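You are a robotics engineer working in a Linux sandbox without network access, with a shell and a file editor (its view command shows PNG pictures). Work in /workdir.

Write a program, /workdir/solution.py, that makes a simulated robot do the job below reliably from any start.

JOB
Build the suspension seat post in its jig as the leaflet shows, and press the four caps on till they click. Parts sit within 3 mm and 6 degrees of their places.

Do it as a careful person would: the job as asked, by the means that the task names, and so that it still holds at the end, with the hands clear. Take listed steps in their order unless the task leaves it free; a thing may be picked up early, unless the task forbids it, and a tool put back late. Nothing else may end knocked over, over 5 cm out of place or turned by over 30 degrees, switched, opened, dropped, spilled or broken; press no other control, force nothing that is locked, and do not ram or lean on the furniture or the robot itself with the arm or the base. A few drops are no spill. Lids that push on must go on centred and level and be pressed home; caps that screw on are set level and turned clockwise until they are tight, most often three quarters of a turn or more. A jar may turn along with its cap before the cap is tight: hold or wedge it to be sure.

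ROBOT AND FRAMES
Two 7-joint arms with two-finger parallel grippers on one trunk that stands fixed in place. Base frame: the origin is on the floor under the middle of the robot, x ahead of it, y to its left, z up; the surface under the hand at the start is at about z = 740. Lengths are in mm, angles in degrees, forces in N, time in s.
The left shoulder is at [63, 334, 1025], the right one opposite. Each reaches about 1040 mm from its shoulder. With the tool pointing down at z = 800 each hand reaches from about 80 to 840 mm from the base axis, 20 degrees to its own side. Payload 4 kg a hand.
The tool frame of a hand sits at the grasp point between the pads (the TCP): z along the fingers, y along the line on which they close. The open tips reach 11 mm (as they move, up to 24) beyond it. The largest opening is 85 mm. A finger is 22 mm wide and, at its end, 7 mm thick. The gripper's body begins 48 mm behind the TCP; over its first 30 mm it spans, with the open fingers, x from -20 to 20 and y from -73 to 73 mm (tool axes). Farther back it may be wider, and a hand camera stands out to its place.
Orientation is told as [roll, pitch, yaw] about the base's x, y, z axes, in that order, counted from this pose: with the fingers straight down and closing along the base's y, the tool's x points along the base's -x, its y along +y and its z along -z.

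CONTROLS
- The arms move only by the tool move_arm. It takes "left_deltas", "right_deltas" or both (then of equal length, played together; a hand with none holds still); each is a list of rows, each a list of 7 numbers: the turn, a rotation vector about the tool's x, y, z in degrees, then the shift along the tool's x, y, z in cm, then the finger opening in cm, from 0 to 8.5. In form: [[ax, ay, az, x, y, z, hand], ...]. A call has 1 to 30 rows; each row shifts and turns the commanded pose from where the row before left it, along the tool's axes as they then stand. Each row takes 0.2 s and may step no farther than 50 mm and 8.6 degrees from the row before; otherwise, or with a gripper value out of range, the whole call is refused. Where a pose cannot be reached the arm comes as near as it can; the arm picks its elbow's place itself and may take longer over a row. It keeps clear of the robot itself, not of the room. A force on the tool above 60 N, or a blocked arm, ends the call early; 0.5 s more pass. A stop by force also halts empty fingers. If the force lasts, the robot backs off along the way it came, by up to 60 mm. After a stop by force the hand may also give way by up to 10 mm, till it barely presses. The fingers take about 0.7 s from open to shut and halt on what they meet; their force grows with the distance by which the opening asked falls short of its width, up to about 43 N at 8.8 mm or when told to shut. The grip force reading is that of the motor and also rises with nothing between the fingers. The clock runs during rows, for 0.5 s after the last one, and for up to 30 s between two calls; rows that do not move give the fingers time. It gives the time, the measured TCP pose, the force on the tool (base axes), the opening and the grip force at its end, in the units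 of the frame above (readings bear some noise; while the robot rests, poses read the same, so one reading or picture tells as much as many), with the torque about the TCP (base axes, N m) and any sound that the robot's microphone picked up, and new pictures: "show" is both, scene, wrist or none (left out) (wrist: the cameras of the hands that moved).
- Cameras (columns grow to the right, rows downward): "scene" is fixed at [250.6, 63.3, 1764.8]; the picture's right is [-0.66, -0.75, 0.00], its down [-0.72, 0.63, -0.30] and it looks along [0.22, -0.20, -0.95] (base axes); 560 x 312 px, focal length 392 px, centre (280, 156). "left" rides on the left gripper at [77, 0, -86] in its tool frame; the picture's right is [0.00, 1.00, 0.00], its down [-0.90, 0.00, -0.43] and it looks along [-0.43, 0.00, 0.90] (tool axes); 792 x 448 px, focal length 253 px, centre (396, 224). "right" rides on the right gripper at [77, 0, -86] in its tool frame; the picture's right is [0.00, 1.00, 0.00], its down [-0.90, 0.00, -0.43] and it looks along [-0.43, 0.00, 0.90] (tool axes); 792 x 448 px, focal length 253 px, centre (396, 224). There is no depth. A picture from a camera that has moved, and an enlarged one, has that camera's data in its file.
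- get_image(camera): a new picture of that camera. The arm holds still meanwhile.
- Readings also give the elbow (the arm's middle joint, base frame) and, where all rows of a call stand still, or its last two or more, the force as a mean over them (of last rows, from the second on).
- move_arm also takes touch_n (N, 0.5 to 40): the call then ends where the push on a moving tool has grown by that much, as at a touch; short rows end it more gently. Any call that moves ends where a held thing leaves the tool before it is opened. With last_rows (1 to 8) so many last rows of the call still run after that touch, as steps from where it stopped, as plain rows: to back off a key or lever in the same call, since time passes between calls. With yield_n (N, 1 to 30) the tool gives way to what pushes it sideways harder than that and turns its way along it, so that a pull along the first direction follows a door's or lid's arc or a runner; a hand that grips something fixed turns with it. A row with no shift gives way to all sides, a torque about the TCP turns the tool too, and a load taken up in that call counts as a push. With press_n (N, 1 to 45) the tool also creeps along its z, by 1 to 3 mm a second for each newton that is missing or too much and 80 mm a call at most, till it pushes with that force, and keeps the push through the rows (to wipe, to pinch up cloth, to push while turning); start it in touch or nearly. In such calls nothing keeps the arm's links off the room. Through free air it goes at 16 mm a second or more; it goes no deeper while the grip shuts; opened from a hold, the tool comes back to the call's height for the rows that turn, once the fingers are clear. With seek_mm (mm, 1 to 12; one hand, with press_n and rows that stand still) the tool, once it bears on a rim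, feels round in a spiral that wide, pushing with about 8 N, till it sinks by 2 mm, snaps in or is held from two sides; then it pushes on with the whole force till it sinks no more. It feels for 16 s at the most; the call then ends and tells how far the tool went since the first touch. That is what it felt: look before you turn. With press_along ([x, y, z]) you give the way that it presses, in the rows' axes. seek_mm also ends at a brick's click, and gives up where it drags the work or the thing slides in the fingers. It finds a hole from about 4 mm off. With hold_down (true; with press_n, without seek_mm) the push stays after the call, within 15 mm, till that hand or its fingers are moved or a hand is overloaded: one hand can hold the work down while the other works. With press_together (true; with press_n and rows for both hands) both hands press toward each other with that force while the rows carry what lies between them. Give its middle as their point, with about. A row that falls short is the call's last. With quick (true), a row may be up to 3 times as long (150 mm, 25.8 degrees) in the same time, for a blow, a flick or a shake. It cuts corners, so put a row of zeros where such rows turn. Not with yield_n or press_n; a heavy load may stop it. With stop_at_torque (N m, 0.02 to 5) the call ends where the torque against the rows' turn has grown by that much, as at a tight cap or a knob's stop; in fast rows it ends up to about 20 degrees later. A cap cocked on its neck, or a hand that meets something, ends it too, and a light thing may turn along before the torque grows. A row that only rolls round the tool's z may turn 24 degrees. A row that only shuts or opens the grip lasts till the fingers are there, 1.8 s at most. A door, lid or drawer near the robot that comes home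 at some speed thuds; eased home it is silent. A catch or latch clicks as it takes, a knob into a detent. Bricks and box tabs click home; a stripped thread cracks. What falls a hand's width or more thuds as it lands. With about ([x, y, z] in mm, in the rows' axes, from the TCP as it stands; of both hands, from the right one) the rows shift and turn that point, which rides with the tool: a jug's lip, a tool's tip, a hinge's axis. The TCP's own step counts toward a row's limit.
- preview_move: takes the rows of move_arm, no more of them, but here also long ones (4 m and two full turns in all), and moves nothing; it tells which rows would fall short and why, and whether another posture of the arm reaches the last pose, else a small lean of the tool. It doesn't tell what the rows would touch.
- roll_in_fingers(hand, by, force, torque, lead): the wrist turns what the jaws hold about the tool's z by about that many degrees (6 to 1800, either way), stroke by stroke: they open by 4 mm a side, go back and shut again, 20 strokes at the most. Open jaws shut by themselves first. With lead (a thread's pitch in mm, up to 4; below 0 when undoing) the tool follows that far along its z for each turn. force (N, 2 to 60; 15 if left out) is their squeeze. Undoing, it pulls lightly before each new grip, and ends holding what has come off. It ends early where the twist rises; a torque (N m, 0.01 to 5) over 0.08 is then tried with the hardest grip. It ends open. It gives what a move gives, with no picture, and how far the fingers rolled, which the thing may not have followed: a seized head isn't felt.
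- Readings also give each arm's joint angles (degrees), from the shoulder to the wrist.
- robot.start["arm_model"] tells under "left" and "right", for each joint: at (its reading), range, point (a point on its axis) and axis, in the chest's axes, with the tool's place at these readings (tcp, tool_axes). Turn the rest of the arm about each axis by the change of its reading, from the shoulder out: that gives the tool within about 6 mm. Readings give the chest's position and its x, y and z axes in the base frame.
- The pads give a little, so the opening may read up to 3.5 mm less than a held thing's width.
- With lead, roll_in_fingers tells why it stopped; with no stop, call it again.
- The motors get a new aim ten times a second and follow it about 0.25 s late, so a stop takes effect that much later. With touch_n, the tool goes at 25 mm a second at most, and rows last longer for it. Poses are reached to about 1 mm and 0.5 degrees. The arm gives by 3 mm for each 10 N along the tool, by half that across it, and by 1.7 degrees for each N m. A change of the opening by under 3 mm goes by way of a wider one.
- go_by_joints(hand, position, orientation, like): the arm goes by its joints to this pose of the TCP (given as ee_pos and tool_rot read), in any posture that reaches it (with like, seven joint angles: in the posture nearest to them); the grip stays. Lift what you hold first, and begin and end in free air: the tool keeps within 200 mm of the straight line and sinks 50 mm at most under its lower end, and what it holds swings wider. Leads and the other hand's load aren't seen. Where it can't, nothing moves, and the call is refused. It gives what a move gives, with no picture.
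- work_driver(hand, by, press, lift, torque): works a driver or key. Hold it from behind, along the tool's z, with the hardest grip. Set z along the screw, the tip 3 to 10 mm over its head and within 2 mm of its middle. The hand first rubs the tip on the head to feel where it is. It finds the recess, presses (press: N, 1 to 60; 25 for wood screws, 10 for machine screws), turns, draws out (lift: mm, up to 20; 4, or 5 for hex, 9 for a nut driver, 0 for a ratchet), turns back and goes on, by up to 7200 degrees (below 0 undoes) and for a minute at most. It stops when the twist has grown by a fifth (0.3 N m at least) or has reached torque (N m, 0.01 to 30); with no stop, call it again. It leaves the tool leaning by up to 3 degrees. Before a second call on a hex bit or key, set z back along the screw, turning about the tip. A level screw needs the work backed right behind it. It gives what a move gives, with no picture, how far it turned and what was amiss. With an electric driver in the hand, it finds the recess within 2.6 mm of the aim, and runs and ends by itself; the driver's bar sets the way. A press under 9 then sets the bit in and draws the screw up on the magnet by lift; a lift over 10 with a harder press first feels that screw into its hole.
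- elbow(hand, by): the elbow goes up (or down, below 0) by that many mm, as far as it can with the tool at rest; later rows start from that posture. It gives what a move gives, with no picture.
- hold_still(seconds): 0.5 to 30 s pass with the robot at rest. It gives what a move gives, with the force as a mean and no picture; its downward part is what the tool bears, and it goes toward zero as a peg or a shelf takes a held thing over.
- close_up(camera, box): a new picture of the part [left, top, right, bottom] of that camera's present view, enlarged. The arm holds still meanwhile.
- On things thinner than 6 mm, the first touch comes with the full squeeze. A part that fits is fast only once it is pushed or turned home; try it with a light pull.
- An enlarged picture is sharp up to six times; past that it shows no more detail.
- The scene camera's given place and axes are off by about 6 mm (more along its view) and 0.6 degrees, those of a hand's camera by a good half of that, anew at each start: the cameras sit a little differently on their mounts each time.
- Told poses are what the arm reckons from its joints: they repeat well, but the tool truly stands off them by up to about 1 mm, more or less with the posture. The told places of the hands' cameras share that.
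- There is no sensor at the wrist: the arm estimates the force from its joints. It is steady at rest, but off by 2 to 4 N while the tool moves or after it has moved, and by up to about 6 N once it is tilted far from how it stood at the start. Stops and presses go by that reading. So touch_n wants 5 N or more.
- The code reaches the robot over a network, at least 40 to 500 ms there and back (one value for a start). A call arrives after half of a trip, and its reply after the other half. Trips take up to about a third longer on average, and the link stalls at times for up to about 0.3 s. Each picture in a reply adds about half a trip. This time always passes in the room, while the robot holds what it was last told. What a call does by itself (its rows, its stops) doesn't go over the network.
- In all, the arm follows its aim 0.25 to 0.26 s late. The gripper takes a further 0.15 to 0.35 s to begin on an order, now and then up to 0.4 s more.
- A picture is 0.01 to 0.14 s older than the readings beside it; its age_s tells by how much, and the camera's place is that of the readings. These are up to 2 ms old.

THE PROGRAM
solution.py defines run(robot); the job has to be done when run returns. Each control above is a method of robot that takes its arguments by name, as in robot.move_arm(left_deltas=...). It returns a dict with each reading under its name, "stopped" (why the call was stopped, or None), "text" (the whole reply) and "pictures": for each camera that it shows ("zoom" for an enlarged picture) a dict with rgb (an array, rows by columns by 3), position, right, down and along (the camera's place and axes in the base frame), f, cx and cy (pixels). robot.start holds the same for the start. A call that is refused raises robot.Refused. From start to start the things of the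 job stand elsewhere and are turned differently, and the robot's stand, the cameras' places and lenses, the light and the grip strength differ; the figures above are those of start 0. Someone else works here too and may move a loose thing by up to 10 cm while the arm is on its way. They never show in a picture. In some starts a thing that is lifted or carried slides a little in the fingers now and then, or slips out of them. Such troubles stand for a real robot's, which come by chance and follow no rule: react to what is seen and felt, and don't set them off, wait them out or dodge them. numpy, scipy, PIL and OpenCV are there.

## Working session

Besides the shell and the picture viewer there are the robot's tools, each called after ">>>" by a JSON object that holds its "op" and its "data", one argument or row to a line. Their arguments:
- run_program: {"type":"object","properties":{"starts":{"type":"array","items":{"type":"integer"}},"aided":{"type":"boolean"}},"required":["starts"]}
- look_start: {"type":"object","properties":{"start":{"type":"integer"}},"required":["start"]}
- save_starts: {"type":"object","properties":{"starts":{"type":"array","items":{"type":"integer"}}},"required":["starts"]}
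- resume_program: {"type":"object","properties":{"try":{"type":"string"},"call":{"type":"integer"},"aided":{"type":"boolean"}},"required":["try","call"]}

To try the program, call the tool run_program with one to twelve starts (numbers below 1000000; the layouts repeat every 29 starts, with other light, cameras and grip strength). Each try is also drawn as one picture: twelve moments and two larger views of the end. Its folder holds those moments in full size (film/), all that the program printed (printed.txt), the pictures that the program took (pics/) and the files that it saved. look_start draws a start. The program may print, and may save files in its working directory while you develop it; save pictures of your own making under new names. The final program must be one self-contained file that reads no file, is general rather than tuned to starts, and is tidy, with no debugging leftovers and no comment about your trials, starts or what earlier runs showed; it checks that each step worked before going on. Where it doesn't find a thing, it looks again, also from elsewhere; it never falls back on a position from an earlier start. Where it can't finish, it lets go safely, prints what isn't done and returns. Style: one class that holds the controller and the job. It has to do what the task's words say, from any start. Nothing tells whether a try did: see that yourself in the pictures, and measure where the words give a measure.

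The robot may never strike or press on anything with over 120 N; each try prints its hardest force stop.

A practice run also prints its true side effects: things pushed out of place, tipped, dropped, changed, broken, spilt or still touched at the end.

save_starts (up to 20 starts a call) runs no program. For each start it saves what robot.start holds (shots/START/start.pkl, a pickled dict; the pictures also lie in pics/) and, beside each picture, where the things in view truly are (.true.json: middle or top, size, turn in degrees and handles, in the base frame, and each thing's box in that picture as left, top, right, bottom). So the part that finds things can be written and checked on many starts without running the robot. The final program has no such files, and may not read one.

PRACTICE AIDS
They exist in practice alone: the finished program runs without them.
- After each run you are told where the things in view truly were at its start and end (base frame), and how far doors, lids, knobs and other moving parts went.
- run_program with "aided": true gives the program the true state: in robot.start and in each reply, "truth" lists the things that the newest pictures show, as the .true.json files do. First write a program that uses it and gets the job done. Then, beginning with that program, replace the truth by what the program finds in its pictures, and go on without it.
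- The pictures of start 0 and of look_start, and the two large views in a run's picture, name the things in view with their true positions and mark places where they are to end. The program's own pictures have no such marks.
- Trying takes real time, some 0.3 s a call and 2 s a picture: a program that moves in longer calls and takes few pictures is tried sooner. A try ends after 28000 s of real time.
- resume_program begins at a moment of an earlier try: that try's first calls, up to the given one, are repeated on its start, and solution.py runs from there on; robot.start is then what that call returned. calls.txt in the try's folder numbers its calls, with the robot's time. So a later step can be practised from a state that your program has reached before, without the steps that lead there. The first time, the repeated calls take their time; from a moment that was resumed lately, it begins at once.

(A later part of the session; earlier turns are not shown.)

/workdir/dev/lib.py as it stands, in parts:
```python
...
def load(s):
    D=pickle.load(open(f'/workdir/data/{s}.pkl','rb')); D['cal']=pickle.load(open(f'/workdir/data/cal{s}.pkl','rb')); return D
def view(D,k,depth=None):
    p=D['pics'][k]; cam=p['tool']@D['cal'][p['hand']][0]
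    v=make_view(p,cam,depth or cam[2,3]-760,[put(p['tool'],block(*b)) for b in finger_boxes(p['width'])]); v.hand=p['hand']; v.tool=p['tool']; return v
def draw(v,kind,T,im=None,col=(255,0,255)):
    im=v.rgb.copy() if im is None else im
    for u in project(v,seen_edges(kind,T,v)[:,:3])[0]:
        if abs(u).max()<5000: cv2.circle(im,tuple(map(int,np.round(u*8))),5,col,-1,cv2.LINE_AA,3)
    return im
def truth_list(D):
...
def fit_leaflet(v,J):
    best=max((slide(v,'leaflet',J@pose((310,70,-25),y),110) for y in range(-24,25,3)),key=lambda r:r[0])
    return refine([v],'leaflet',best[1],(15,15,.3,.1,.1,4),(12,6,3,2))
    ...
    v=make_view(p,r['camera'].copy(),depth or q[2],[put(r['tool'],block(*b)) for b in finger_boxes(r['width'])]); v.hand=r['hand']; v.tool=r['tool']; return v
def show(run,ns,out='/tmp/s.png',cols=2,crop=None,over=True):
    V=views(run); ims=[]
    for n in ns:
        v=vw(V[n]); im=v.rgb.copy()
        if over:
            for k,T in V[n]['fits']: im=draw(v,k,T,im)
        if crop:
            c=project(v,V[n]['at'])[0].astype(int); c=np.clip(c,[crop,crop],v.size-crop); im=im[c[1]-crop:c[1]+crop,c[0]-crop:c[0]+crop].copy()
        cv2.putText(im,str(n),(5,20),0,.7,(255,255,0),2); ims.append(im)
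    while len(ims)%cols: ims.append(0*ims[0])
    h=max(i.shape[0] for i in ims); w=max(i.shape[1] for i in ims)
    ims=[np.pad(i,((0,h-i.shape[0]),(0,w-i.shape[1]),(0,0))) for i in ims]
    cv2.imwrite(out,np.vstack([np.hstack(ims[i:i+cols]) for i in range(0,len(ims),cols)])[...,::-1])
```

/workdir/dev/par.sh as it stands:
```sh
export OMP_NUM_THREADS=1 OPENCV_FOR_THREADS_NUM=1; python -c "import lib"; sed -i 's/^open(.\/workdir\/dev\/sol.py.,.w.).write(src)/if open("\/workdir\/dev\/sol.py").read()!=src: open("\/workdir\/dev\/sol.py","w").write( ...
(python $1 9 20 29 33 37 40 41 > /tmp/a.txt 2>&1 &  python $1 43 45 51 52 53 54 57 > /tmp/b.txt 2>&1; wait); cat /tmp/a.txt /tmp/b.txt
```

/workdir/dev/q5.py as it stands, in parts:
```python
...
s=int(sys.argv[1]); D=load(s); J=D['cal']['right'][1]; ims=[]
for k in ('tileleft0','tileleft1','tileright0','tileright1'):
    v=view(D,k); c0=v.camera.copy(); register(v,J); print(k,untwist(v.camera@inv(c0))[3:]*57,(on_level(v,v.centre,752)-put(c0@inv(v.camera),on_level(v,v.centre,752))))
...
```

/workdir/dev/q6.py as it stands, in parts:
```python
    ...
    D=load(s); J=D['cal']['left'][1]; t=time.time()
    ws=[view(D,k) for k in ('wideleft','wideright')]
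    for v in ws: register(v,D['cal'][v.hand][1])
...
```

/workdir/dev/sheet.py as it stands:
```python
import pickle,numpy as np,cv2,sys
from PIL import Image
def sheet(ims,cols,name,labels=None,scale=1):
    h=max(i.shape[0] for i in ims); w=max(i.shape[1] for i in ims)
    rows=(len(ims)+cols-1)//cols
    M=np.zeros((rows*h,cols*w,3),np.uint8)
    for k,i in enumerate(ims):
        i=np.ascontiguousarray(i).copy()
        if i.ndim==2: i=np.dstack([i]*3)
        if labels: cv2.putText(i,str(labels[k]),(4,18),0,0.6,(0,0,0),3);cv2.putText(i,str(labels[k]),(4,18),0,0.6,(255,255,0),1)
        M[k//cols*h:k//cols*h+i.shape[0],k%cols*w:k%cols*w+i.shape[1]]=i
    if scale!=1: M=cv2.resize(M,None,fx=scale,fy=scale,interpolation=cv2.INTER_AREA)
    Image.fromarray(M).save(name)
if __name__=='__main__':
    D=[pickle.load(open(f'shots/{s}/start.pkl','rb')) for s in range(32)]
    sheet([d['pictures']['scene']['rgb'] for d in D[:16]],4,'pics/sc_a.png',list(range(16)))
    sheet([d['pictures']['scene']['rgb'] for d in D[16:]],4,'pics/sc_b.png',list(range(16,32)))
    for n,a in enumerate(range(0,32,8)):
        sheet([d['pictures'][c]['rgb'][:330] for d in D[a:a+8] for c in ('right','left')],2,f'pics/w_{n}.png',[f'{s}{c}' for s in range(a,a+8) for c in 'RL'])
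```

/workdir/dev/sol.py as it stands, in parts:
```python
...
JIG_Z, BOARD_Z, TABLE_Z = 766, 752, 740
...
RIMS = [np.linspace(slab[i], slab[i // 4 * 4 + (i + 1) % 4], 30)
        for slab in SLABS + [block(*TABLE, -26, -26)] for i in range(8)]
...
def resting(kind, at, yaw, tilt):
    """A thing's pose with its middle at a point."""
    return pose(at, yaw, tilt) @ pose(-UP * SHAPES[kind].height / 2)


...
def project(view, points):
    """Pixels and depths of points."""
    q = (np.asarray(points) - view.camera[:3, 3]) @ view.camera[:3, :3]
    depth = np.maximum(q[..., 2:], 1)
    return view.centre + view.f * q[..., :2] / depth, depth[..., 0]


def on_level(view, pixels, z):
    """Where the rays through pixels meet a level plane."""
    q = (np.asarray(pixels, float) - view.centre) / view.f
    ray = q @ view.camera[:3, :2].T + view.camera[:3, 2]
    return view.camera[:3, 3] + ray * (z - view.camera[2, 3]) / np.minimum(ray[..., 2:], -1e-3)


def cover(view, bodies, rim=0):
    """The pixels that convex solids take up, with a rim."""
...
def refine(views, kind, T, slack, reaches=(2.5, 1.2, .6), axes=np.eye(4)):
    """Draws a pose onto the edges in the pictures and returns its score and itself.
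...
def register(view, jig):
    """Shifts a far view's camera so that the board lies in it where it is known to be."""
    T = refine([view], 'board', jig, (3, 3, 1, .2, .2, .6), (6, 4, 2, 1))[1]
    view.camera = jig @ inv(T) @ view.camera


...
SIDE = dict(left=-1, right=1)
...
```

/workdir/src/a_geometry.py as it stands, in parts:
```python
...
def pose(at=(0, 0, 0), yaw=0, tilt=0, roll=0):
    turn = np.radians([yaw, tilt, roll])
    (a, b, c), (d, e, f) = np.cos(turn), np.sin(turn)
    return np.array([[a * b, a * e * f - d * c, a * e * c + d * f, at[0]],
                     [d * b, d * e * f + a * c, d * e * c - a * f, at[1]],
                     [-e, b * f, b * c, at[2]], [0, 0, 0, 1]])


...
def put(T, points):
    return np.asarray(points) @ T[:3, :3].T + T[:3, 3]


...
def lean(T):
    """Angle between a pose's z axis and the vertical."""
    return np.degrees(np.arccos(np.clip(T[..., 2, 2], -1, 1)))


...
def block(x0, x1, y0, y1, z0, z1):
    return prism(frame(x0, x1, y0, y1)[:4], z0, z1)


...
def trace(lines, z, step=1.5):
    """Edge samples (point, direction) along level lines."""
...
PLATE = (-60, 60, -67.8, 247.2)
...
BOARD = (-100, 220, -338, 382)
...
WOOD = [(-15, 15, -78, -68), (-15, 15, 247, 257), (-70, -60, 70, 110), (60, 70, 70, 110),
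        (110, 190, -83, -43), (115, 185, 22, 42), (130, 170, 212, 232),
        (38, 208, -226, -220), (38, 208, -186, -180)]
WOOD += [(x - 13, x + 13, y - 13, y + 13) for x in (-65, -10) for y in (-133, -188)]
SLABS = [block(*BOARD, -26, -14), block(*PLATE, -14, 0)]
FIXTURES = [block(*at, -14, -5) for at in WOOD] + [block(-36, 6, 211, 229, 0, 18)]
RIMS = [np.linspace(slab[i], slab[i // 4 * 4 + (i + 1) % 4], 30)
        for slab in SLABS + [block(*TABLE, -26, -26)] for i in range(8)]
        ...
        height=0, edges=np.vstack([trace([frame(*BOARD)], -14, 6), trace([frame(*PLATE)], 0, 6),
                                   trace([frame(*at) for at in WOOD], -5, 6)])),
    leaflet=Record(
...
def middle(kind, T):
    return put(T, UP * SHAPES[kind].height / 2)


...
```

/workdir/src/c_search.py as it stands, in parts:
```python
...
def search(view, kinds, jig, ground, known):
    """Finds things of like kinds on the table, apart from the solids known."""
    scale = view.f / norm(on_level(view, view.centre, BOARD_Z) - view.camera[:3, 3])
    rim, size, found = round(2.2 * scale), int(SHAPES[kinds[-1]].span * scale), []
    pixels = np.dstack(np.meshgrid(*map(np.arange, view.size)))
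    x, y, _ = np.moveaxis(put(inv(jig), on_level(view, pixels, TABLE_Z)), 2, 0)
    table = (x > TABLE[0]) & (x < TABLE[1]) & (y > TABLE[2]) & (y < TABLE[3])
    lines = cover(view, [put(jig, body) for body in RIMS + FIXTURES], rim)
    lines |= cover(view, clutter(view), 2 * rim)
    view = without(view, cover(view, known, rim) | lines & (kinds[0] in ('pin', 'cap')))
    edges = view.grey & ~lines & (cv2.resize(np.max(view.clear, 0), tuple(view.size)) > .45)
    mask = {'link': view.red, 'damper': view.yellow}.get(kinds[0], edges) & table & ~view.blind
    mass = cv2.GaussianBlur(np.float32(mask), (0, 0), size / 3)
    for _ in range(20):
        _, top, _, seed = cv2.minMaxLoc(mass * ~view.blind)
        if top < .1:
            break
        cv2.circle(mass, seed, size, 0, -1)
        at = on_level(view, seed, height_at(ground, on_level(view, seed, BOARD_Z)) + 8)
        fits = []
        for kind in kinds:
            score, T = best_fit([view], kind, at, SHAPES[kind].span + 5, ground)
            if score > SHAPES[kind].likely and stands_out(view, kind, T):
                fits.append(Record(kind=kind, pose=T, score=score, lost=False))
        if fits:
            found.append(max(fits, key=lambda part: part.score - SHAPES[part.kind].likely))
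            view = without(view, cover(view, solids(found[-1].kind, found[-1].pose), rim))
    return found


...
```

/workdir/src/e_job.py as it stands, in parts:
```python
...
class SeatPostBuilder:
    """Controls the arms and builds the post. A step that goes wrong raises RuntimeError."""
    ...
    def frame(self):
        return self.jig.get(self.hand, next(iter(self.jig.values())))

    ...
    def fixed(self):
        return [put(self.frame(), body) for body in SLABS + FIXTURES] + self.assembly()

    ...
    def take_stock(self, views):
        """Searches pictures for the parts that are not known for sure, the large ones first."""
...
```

```bash
cd /workdir && python - <<'EOF'
import re
def sub(f,a,b):
    s=open(f).read(); assert s.count(a)==1,(f,a,s.count(a)); open(f,'w').write(s.replace(a,b))
sub('src/a_geometry.py',"""WOOD += [(x - 13, x + 13, y - 13, y + 13) for x in (-65, -10) for y in (-133, -188)]
SLABS = [block(*BOARD, -26, -14), block(*PLATE, -14, 0)]
FIXTURES = [block(*at, -14, -5) for at in WOOD] + [block(-36, 6, 211, 229, 0, 18)]
""","""HOLDERS = np.array([(x, y, -5) for x in (-65, -10) for y in (-133, -188)])
FENCES = [put(pose(at, yaw), block(10, 13, -13, 13, -9, 0))
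          for at in HOLDERS for yaw in range(0, 360, 90)]
SLABS = [block(*BOARD, -26, -14), block(*PLATE, -14, 0)]
FIXTURES = [block(*at, -14, -5) for at in WOOD] + [block(-36, 6, 211, 229, 0, 18)]
""")
sub('src/a_geometry.py',"""                                   trace([frame(*at) for at in WOOD], -5, 6)])),""",
"""                                   trace([frame(*at) for at in WOOD], -5, 6),
                                   trace([frame(-13, 13, -13, 13) + at[:2] for at in HOLDERS],
                                         -5, 6)])),""")
sub('src/c_search.py',"""    edges = view.grey & ~lines & (cv2.resize(np.max(view.clear, 0), tuple(view.size)) > .45)
    mask = {'link': view.red, 'damper': view.yellow}.get(kinds[0], edges) & table & ~view.blind
    mass = cv2.GaussianBlur(np.float32(mask), (0, 0), size / 3)
    for _ in range(20):""","""    lines |= cover(view, [put(jig, body) for body in FENCES], rim)
    edges = view.grey & ~lines & (cv2.resize(np.max(view.clear, 0), tuple(view.size)) > .45)
    mask = {'link': view.red, 'damper': view.yellow}.get(kinds[0], edges) & table & ~view.blind
    mass = cv2.GaussianBlur(np.float32(mask), (0, 0), size / 3)
    mass[cover(view, [np.tile(at, (3, 1)) for at in put(jig, HOLDERS) if 'pin' in kinds])] = 1
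    for _ in range(22):""")
sub('src/e_job.py',"for body in SLABS + FIXTURES]","for body in SLABS + FIXTURES + FENCES]")
EOF
cat > dev/q3.py <<'EOF'
from lib import *
def report(s,B,TR,t):
    out=[];used=set()
    for p in B.loose:
        m=middle(p.kind,p.pose); d=[norm(m-c) if k==p.kind else 99 for k,c,_ in TR]; i=int(np.argmin(d))
        if d[i]<16:
            used.add(i); dt=lean(p.pose)-TR[i][2]
            if p.kind=='damper': dt=min(abs(dt),abs(180-lean(p.pose)-TR[i][2]))
            o='%s%d%s%s'%(p.kind[:2],p.score*100,' E%.0f'%d[i] if d[i]>3 else '',' T%d/%d'%(lean(p.pose),TR[i][2]) if abs(dt)>8 else '')
            if p.kind=='pin' or ' ' in o: out.append(o)
        else: out.append('F:%s%d'%(p.kind,p.score*100))
    out+=['MISS:%s/%d'%TR[i][::2] for i in range(len(TR)) if i not in used]
    print(s,'%.0fs'%(time.time()-t),' | '.join(out),flush=True)
def fake(jig,L):
    B=SeatPostBuilder.__new__(SeatPostBuilder); B.jig=jig; B.hand='right'; B.leaflet=L; B.clutter=[]; B.loose=[]; B.refuted=[]; B.built={}; return B
if __name__=='__main__':
  for s in map(int,sys.argv[1:]):
    D=load(s); J=D['cal']['right'][1]; TR=truth_list(D)
    ws=[view(D,k) for k in ('wideleft','wideright')]
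    for v in ws: register(v,D['cal'][v.hand][1])
    sc,L=max((fit_leaflet(v,J) for v in ws),key=lambda r:r[0])
    B=fake({h:D['cal'][h][1] for h in SIDE},L); t=time.time()
    B.take_stock([view(D,k) for k in ('tileleft0','tileleft1','tileright0','tileright1')])
    report(s,B,TR,t)
EOF
cd dev && time sh par.sh q3.py
```

```text
9 32s ca96 T13/0 | pi64 | pi59 | pi56 | pi50 E10
20 25s pi64 | pi62 | pi53 | pi45
29 23s ca84 T0/180 | pi52 | pi46 | pi42 | pi39
33 25s pi55 | pi53 E3 | pi45 | F:pin37 | MISS:pin/0
37 29s ca82 T0/180 | pi69 | pi62 | pi62 | pi47
40 28s ca90 E3 | pi70 | F:cap79 | pi56 | F:cap63 | pi44 | pi43 E5 T12/0 | MISS:cap/89
41 24s ca87 T0/180 | pi65 | pi50 | pi44 | pi42
43 25s pi51 E14 | pi47 | pi45 | pi31
45 24s cr93 E3 | pi66 | pi54 E11 | li73 E3 | pi49 | li66 E4 | pi34 E3
51 22s ca92 T0/180 | pi62 | pi51 | pi45 | pi43 | da46 E13
52 33s pi62 | pi57 | pi57 | pi48
53 25s pi69 | ca79 T0/180 | ca79 E3 T89/180 | pi56 | pi47 | pi46
54 25s ca80 E13 | pi61 | pi55 | pi49 E12 | F:pin47 | MISS:pin/0
57 21s pi58 | pi47 | pi42 | F:pin32 | MISS:pin/0
real	3m8.044s
user	6m1.002s
sys	0m2.322s
```

```bash
cd /workdir/dev && cat > q7.py <<'EOF'
from q3 import *
ims=[];lab=[]
for s in map(int,sys.argv[1:]):
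    D=load(s); J=D['cal']['right'][1]; TR=truth_list(D)
    ws=[view(D,k) for k in ('wideleft','wideright')]
    for v in ws: register(v,D['cal'][v.hand][1])
    sc,L=max((fit_leaflet(v,J) for v in ws),key=lambda r:r[0])
    B=fake({h:D['cal'][h][1] for h in SIDE},L); vs=[view(D,k) for k in ('tileleft0','tileleft1','tileright0','tileright1')]
    B.take_stock(vs)
    items=[('F '+p.kind,middle(p.kind,p.pose),p) for p in B.loose if not any(k==p.kind and norm(middle(k,p.pose)-c)<16 for k,c,_ in TR)]
    items+=[('M '+k,c,None) for k,c,_ in TR if not any(k==p.kind and norm(middle(k,p.pose)-c)<16 for p in B.loose)]
    for name,c,p in items:
        for v in vs:
            q=project(v,c)[0]
            if (q>0).all() and (q<v.size).all():
                q=np.clip(q.astype(int),55,v.size-55); im=draw(v,p.kind,p.pose) if p else v.rgb
                ims.append(cv2.resize(im[q[1]-55:q[1]+55,q[0]-55:q[0]+55],None,fx=2,fy=2)); lab.append('%d %s %s'%(s,name,put(inv(J),c)[:2].round().astype(int)))
sheet(ims,5,'/tmp/s.png',lab)
EOF
python q7.py 33 40 54 57
```

```text
(no output)
```

View /tmp/s.png

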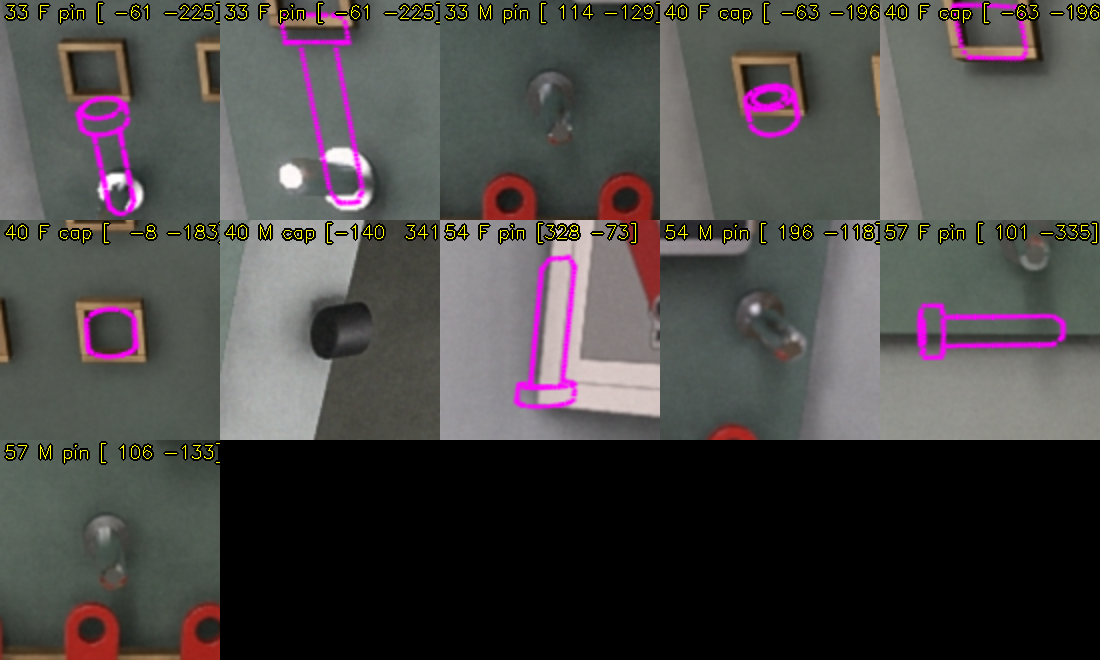

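```bash
cd /workdir && sed -n '/^def stands_out/,$p' src/c_search.py && grep -n "FENCES\|HOLDERS" src/*.py
```

```text
def stands_out(view, kind, T):
    """Whether a cap is darker than what is round it, and a damper the only yellow there."""
    pixels = project(view, solids(kind, T)[0 if kind == 'post' else -1])[0]
    if (pixels < 0).any() or (pixels > view.size).any():
        return False
    body = cover(view, solids(kind, T))
    around = cover(view, solids(kind, T), max(2, int(np.sqrt(body.sum()) / 5))) & ~body
    light = view.rgb.max(2)
    if kind == 'cap':
        return np.mean(light[around] > 1.12 * np.median(light[body])) > .3
    return kind != 'damper' or view.yellow[around].mean() < .4


def clutter(view):
    """Solids for yellow things too large to be the damper."""
    count, labels, stats, _ = cv2.connectedComponentsWithStats(np.uint8(view.yellow))
    bodies = []
    for label in np.flatnonzero(stats[1:, cv2.CC_STAT_AREA] > 300) + 1:
        hull = cv2.convexHull(cv2.findNonZero(np.uint8(labels == label)))[:, 0]
        outline = on_level(view, hull, TABLE_Z + 25)[:, :2]
        if cv2.contourArea(np.float32(outline)) > 3500:
            bodies.append(prism(outline, TABLE_Z, TABLE_Z + 60))
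    return bodies


def search(view, kinds, jig, ground, known):
    """Finds things of like kinds on the table, apart from the solids known."""
    scale = view.f / norm(on_level(view, view.centre, BOARD_Z) - view.camera[:3, 3])
    rim, size, found = round(2.2 * scale), int(SHAPES[kinds[-1]].span * scale), []
    pixels = np.dstack(np.meshgrid(*map(np.arange, view.size)))
    x, y, _ = np.moveaxis(put(inv(jig), on_level(view, pixels, TABLE_Z)), 2, 0)
    table = (x > TABLE[0]) & (x < TABLE[1]) & (y > TABLE[2]) & (y < TABLE[3])
    lines = cover(view, [put(jig, body) for body in RIMS + FIXTURES], rim)
    lines |= cover(view, clutter(view), 2 * rim)
    view = without(view, cover(view, known, rim) | lines & (kinds[0] in ('pin', 'cap')))
    lines |= cover(view, [put(jig, body) for body in FENCES], rim)
    edges = view.grey & ~lines & (cv2.resize(np.max(view.clear, 0), tuple(view.size)) > .45)
    mask = {'link': view.red, 'damper': view.yellow}.get(kinds[0], edges) & table & ~view.blind
    mass = cv2.GaussianBlur(np.float32(mask), (0, 0), size / 3)
    mass[cover(view, [np.tile(at, (3, 1)) for at in put(jig, HOLDERS) if 'pin' in kinds])] = 1
    for _ in range(22):
        _, top, _, seed = cv2.minMaxLoc(mass * ~view.blind)
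        if top < .1:
            break
        cv2.circle(mass, seed, size, 0, -1)
        at = on_level(view, seed, height_at(ground, on_level(view, seed, BOARD_Z)) + 8)
        fits = []
        for kind in kinds:
            score, T = best_fit([view], kind, at, SHAPES[kind].span + 5, ground)
            if score > SHAPES[kind].likely and stands_out(view, kind, T):
                fits.append(Record(kind=kind, pose=T, score=score, lost=False))
        if fits:
            found.append(max(fits, key=lambda part: part.score - SHAPES[part.kind].likely))
            view = without(view, cover(view, solids(found[-1].kind, found[-1].pose), rim))
    return found


def merge(parts, found):
    """Adds new findings to a list; of two at one place the clearer one stays."""
    kept = []
    for part in sorted(parts + found, key=lambda part: SHAPES[part.kind].likely - part.score):
        at = middle(part.kind, part.pose)
        if all(norm((at - middle(other.kind, other.pose))[:2]) > 16 for other in kept):
            kept.append(part)
    return kept
src/a_geometry.py:140:HOLDERS = np.array([(x, y, -5) for x in (-65, -10) for y in (-133, -188)])
src/a_geometry.py:141:FENCES = [put(pose(at, yaw), block(10, 13, -13, 13, -9, 0))
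src/a_geometry.py:142:          for at in HOLDERS for yaw in range(0, 360, 90)]
src/a_geometry.py:195:                                   trace([frame(-13, 13, -13, 13) + at[:2] for at in HOLDERS],
src/c_search.py:143:    lines |= cover(view, [put(jig, body) for body in FENCES], rim)
src/c_search.py:147:    mass[cover(view, [np.tile(at, (3, 1)) for at in put(jig, HOLDERS) if 'pin' in kinds])] = 1
src/e_job.py:126:        return [put(self.frame(), body) for body in SLABS + FIXTURES + FENCES] + self.assembly()
```

```bash
cd /workdir && python - <<'EOF'
def sub(f,a,b):
    s=open(f).read(); assert s.count(a)==1,(f,a,s.count(a)); open(f,'w').write(s.replace(a,b))
sub('src/c_search.py',"""for body in RIMS + FIXTURES], rim)""","""for body in RIMS + FIXTURES + FENCES], rim)""")
sub('src/c_search.py',"""    lines |= cover(view, [put(jig, body) for body in FENCES], rim)
""","")
sub('src/c_search.py',"""    mass[cover(view, [np.tile(at, (3, 1)) for at in put(jig, HOLDERS) if 'pin' in kinds])] = 1
    for _ in range(22):""","""    for _ in range(20):""")
EOF
cd dev && cat > q8.py <<'EOF'
from lib import *
for s in map(int,sys.argv[1:]):
    D=load(s); TR=truth_list(D); out=[]; emp=[]
    for k in ('tileright0','tileright1'):
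        v=view(D,k); J=D['cal'][v.hand][1]; register(v,J)
        scale = v.f / norm(on_level(v, v.centre, BOARD_Z) - v.camera[:3, 3]); size=int(26*scale); rim=round(2.2*scale)
        lines = cover(v, [put(J, body) for body in RIMS + FIXTURES + FENCES], rim)
        mx=cv2.resize(np.max(v.clear, 0), tuple(v.size))
        M=[cv2.GaussianBlur(np.float32(v.grey&~lines&(mx>t)),(0,0),size/5) for t in (.45,.3)]
        for kind,c,tilt in TR:
            p=project(v,c)[0]
            if kind=='pin' and tilt<3 and (p>25).all() and (p<v.size-25).all() and not v.blind[int(p[1]),int(p[0])]:
                sc=refine([v],'pin',resting('pin',c-[0,0,.5],0,0),(2,2,.4,.1,.1,.01))[0]
                inh=norm((put(J,HOLDERS)-c)[:,:2],axis=1).min()<4
                out.append('%s%d(%d,%d)'%('H' if inh else '',sc*100,*[100*m[int(p[1]),int(p[0])] for m in M]))
        for h in put(J,HOLDERS):
            if min(norm((h-c)[:2]) for _,c,_ in TR)>12:
                emp.append(int(100*refine([v],'pin',pose(h-[0,0,9]),(1,1,.3,.1,.1,.01))[0]))
    print(s,' '.join(out),'empty',max(emp or [0]),'bg',[round(float(np.percentile(m,90)),2) for m in M])
EOF
sh par.sh q8.py
```

```text
9 57(74,83) 58(74,84) 63(20,22) empty 18 bg [0.07, 0.11]
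20 46(74,86) 57(16,19) empty 18 bg [0.07, 0.12]
29 41(59,70) 46(87,91) 52(66,77) 28(78,85) empty 18 bg [0.09, 0.12]
33 24(43,52) 45(77,83) 56(44,48) empty 17 bg [0.07, 0.1]
37 47(87,94) 69(79,86) 69(69,79) empty 19 bg [0.09, 0.13]
40 44(76,81) 54(80,86) 44(73,77) 55(58,69) empty 17 bg [0.08, 0.12]
41 71(45,49) 38(21,26) 45(50,67) 55(46,53) empty 18 bg [0.06, 0.1]
43 49(63,71) 32(18,20) 47(49,54) empty 16 bg [0.04, 0.09]
45 58(15,16) 19(46,59) 62(15,16) empty 19 bg [0.08, 0.15]
51 51(59,67) 44(58,67) 65(87,91) 43(56,69) 41(70,78) empty 18 bg [0.06, 0.1]
52 45(52,58) 56(82,85) 52(38,47) 63(14,15) empty 17 bg [0.08, 0.13]
53 44(80,86) 47(84,87) 57(20,22) 70(79,87) empty 18 bg [0.08, 0.13]
54 34(80,88) 63(60,68) empty 16 bg [0.09, 0.13]
57 28(40,55) 40(66,73) 48(53,57) 43(47,66) 59(46,52) empty 15 bg [0.08, 0.12]
```

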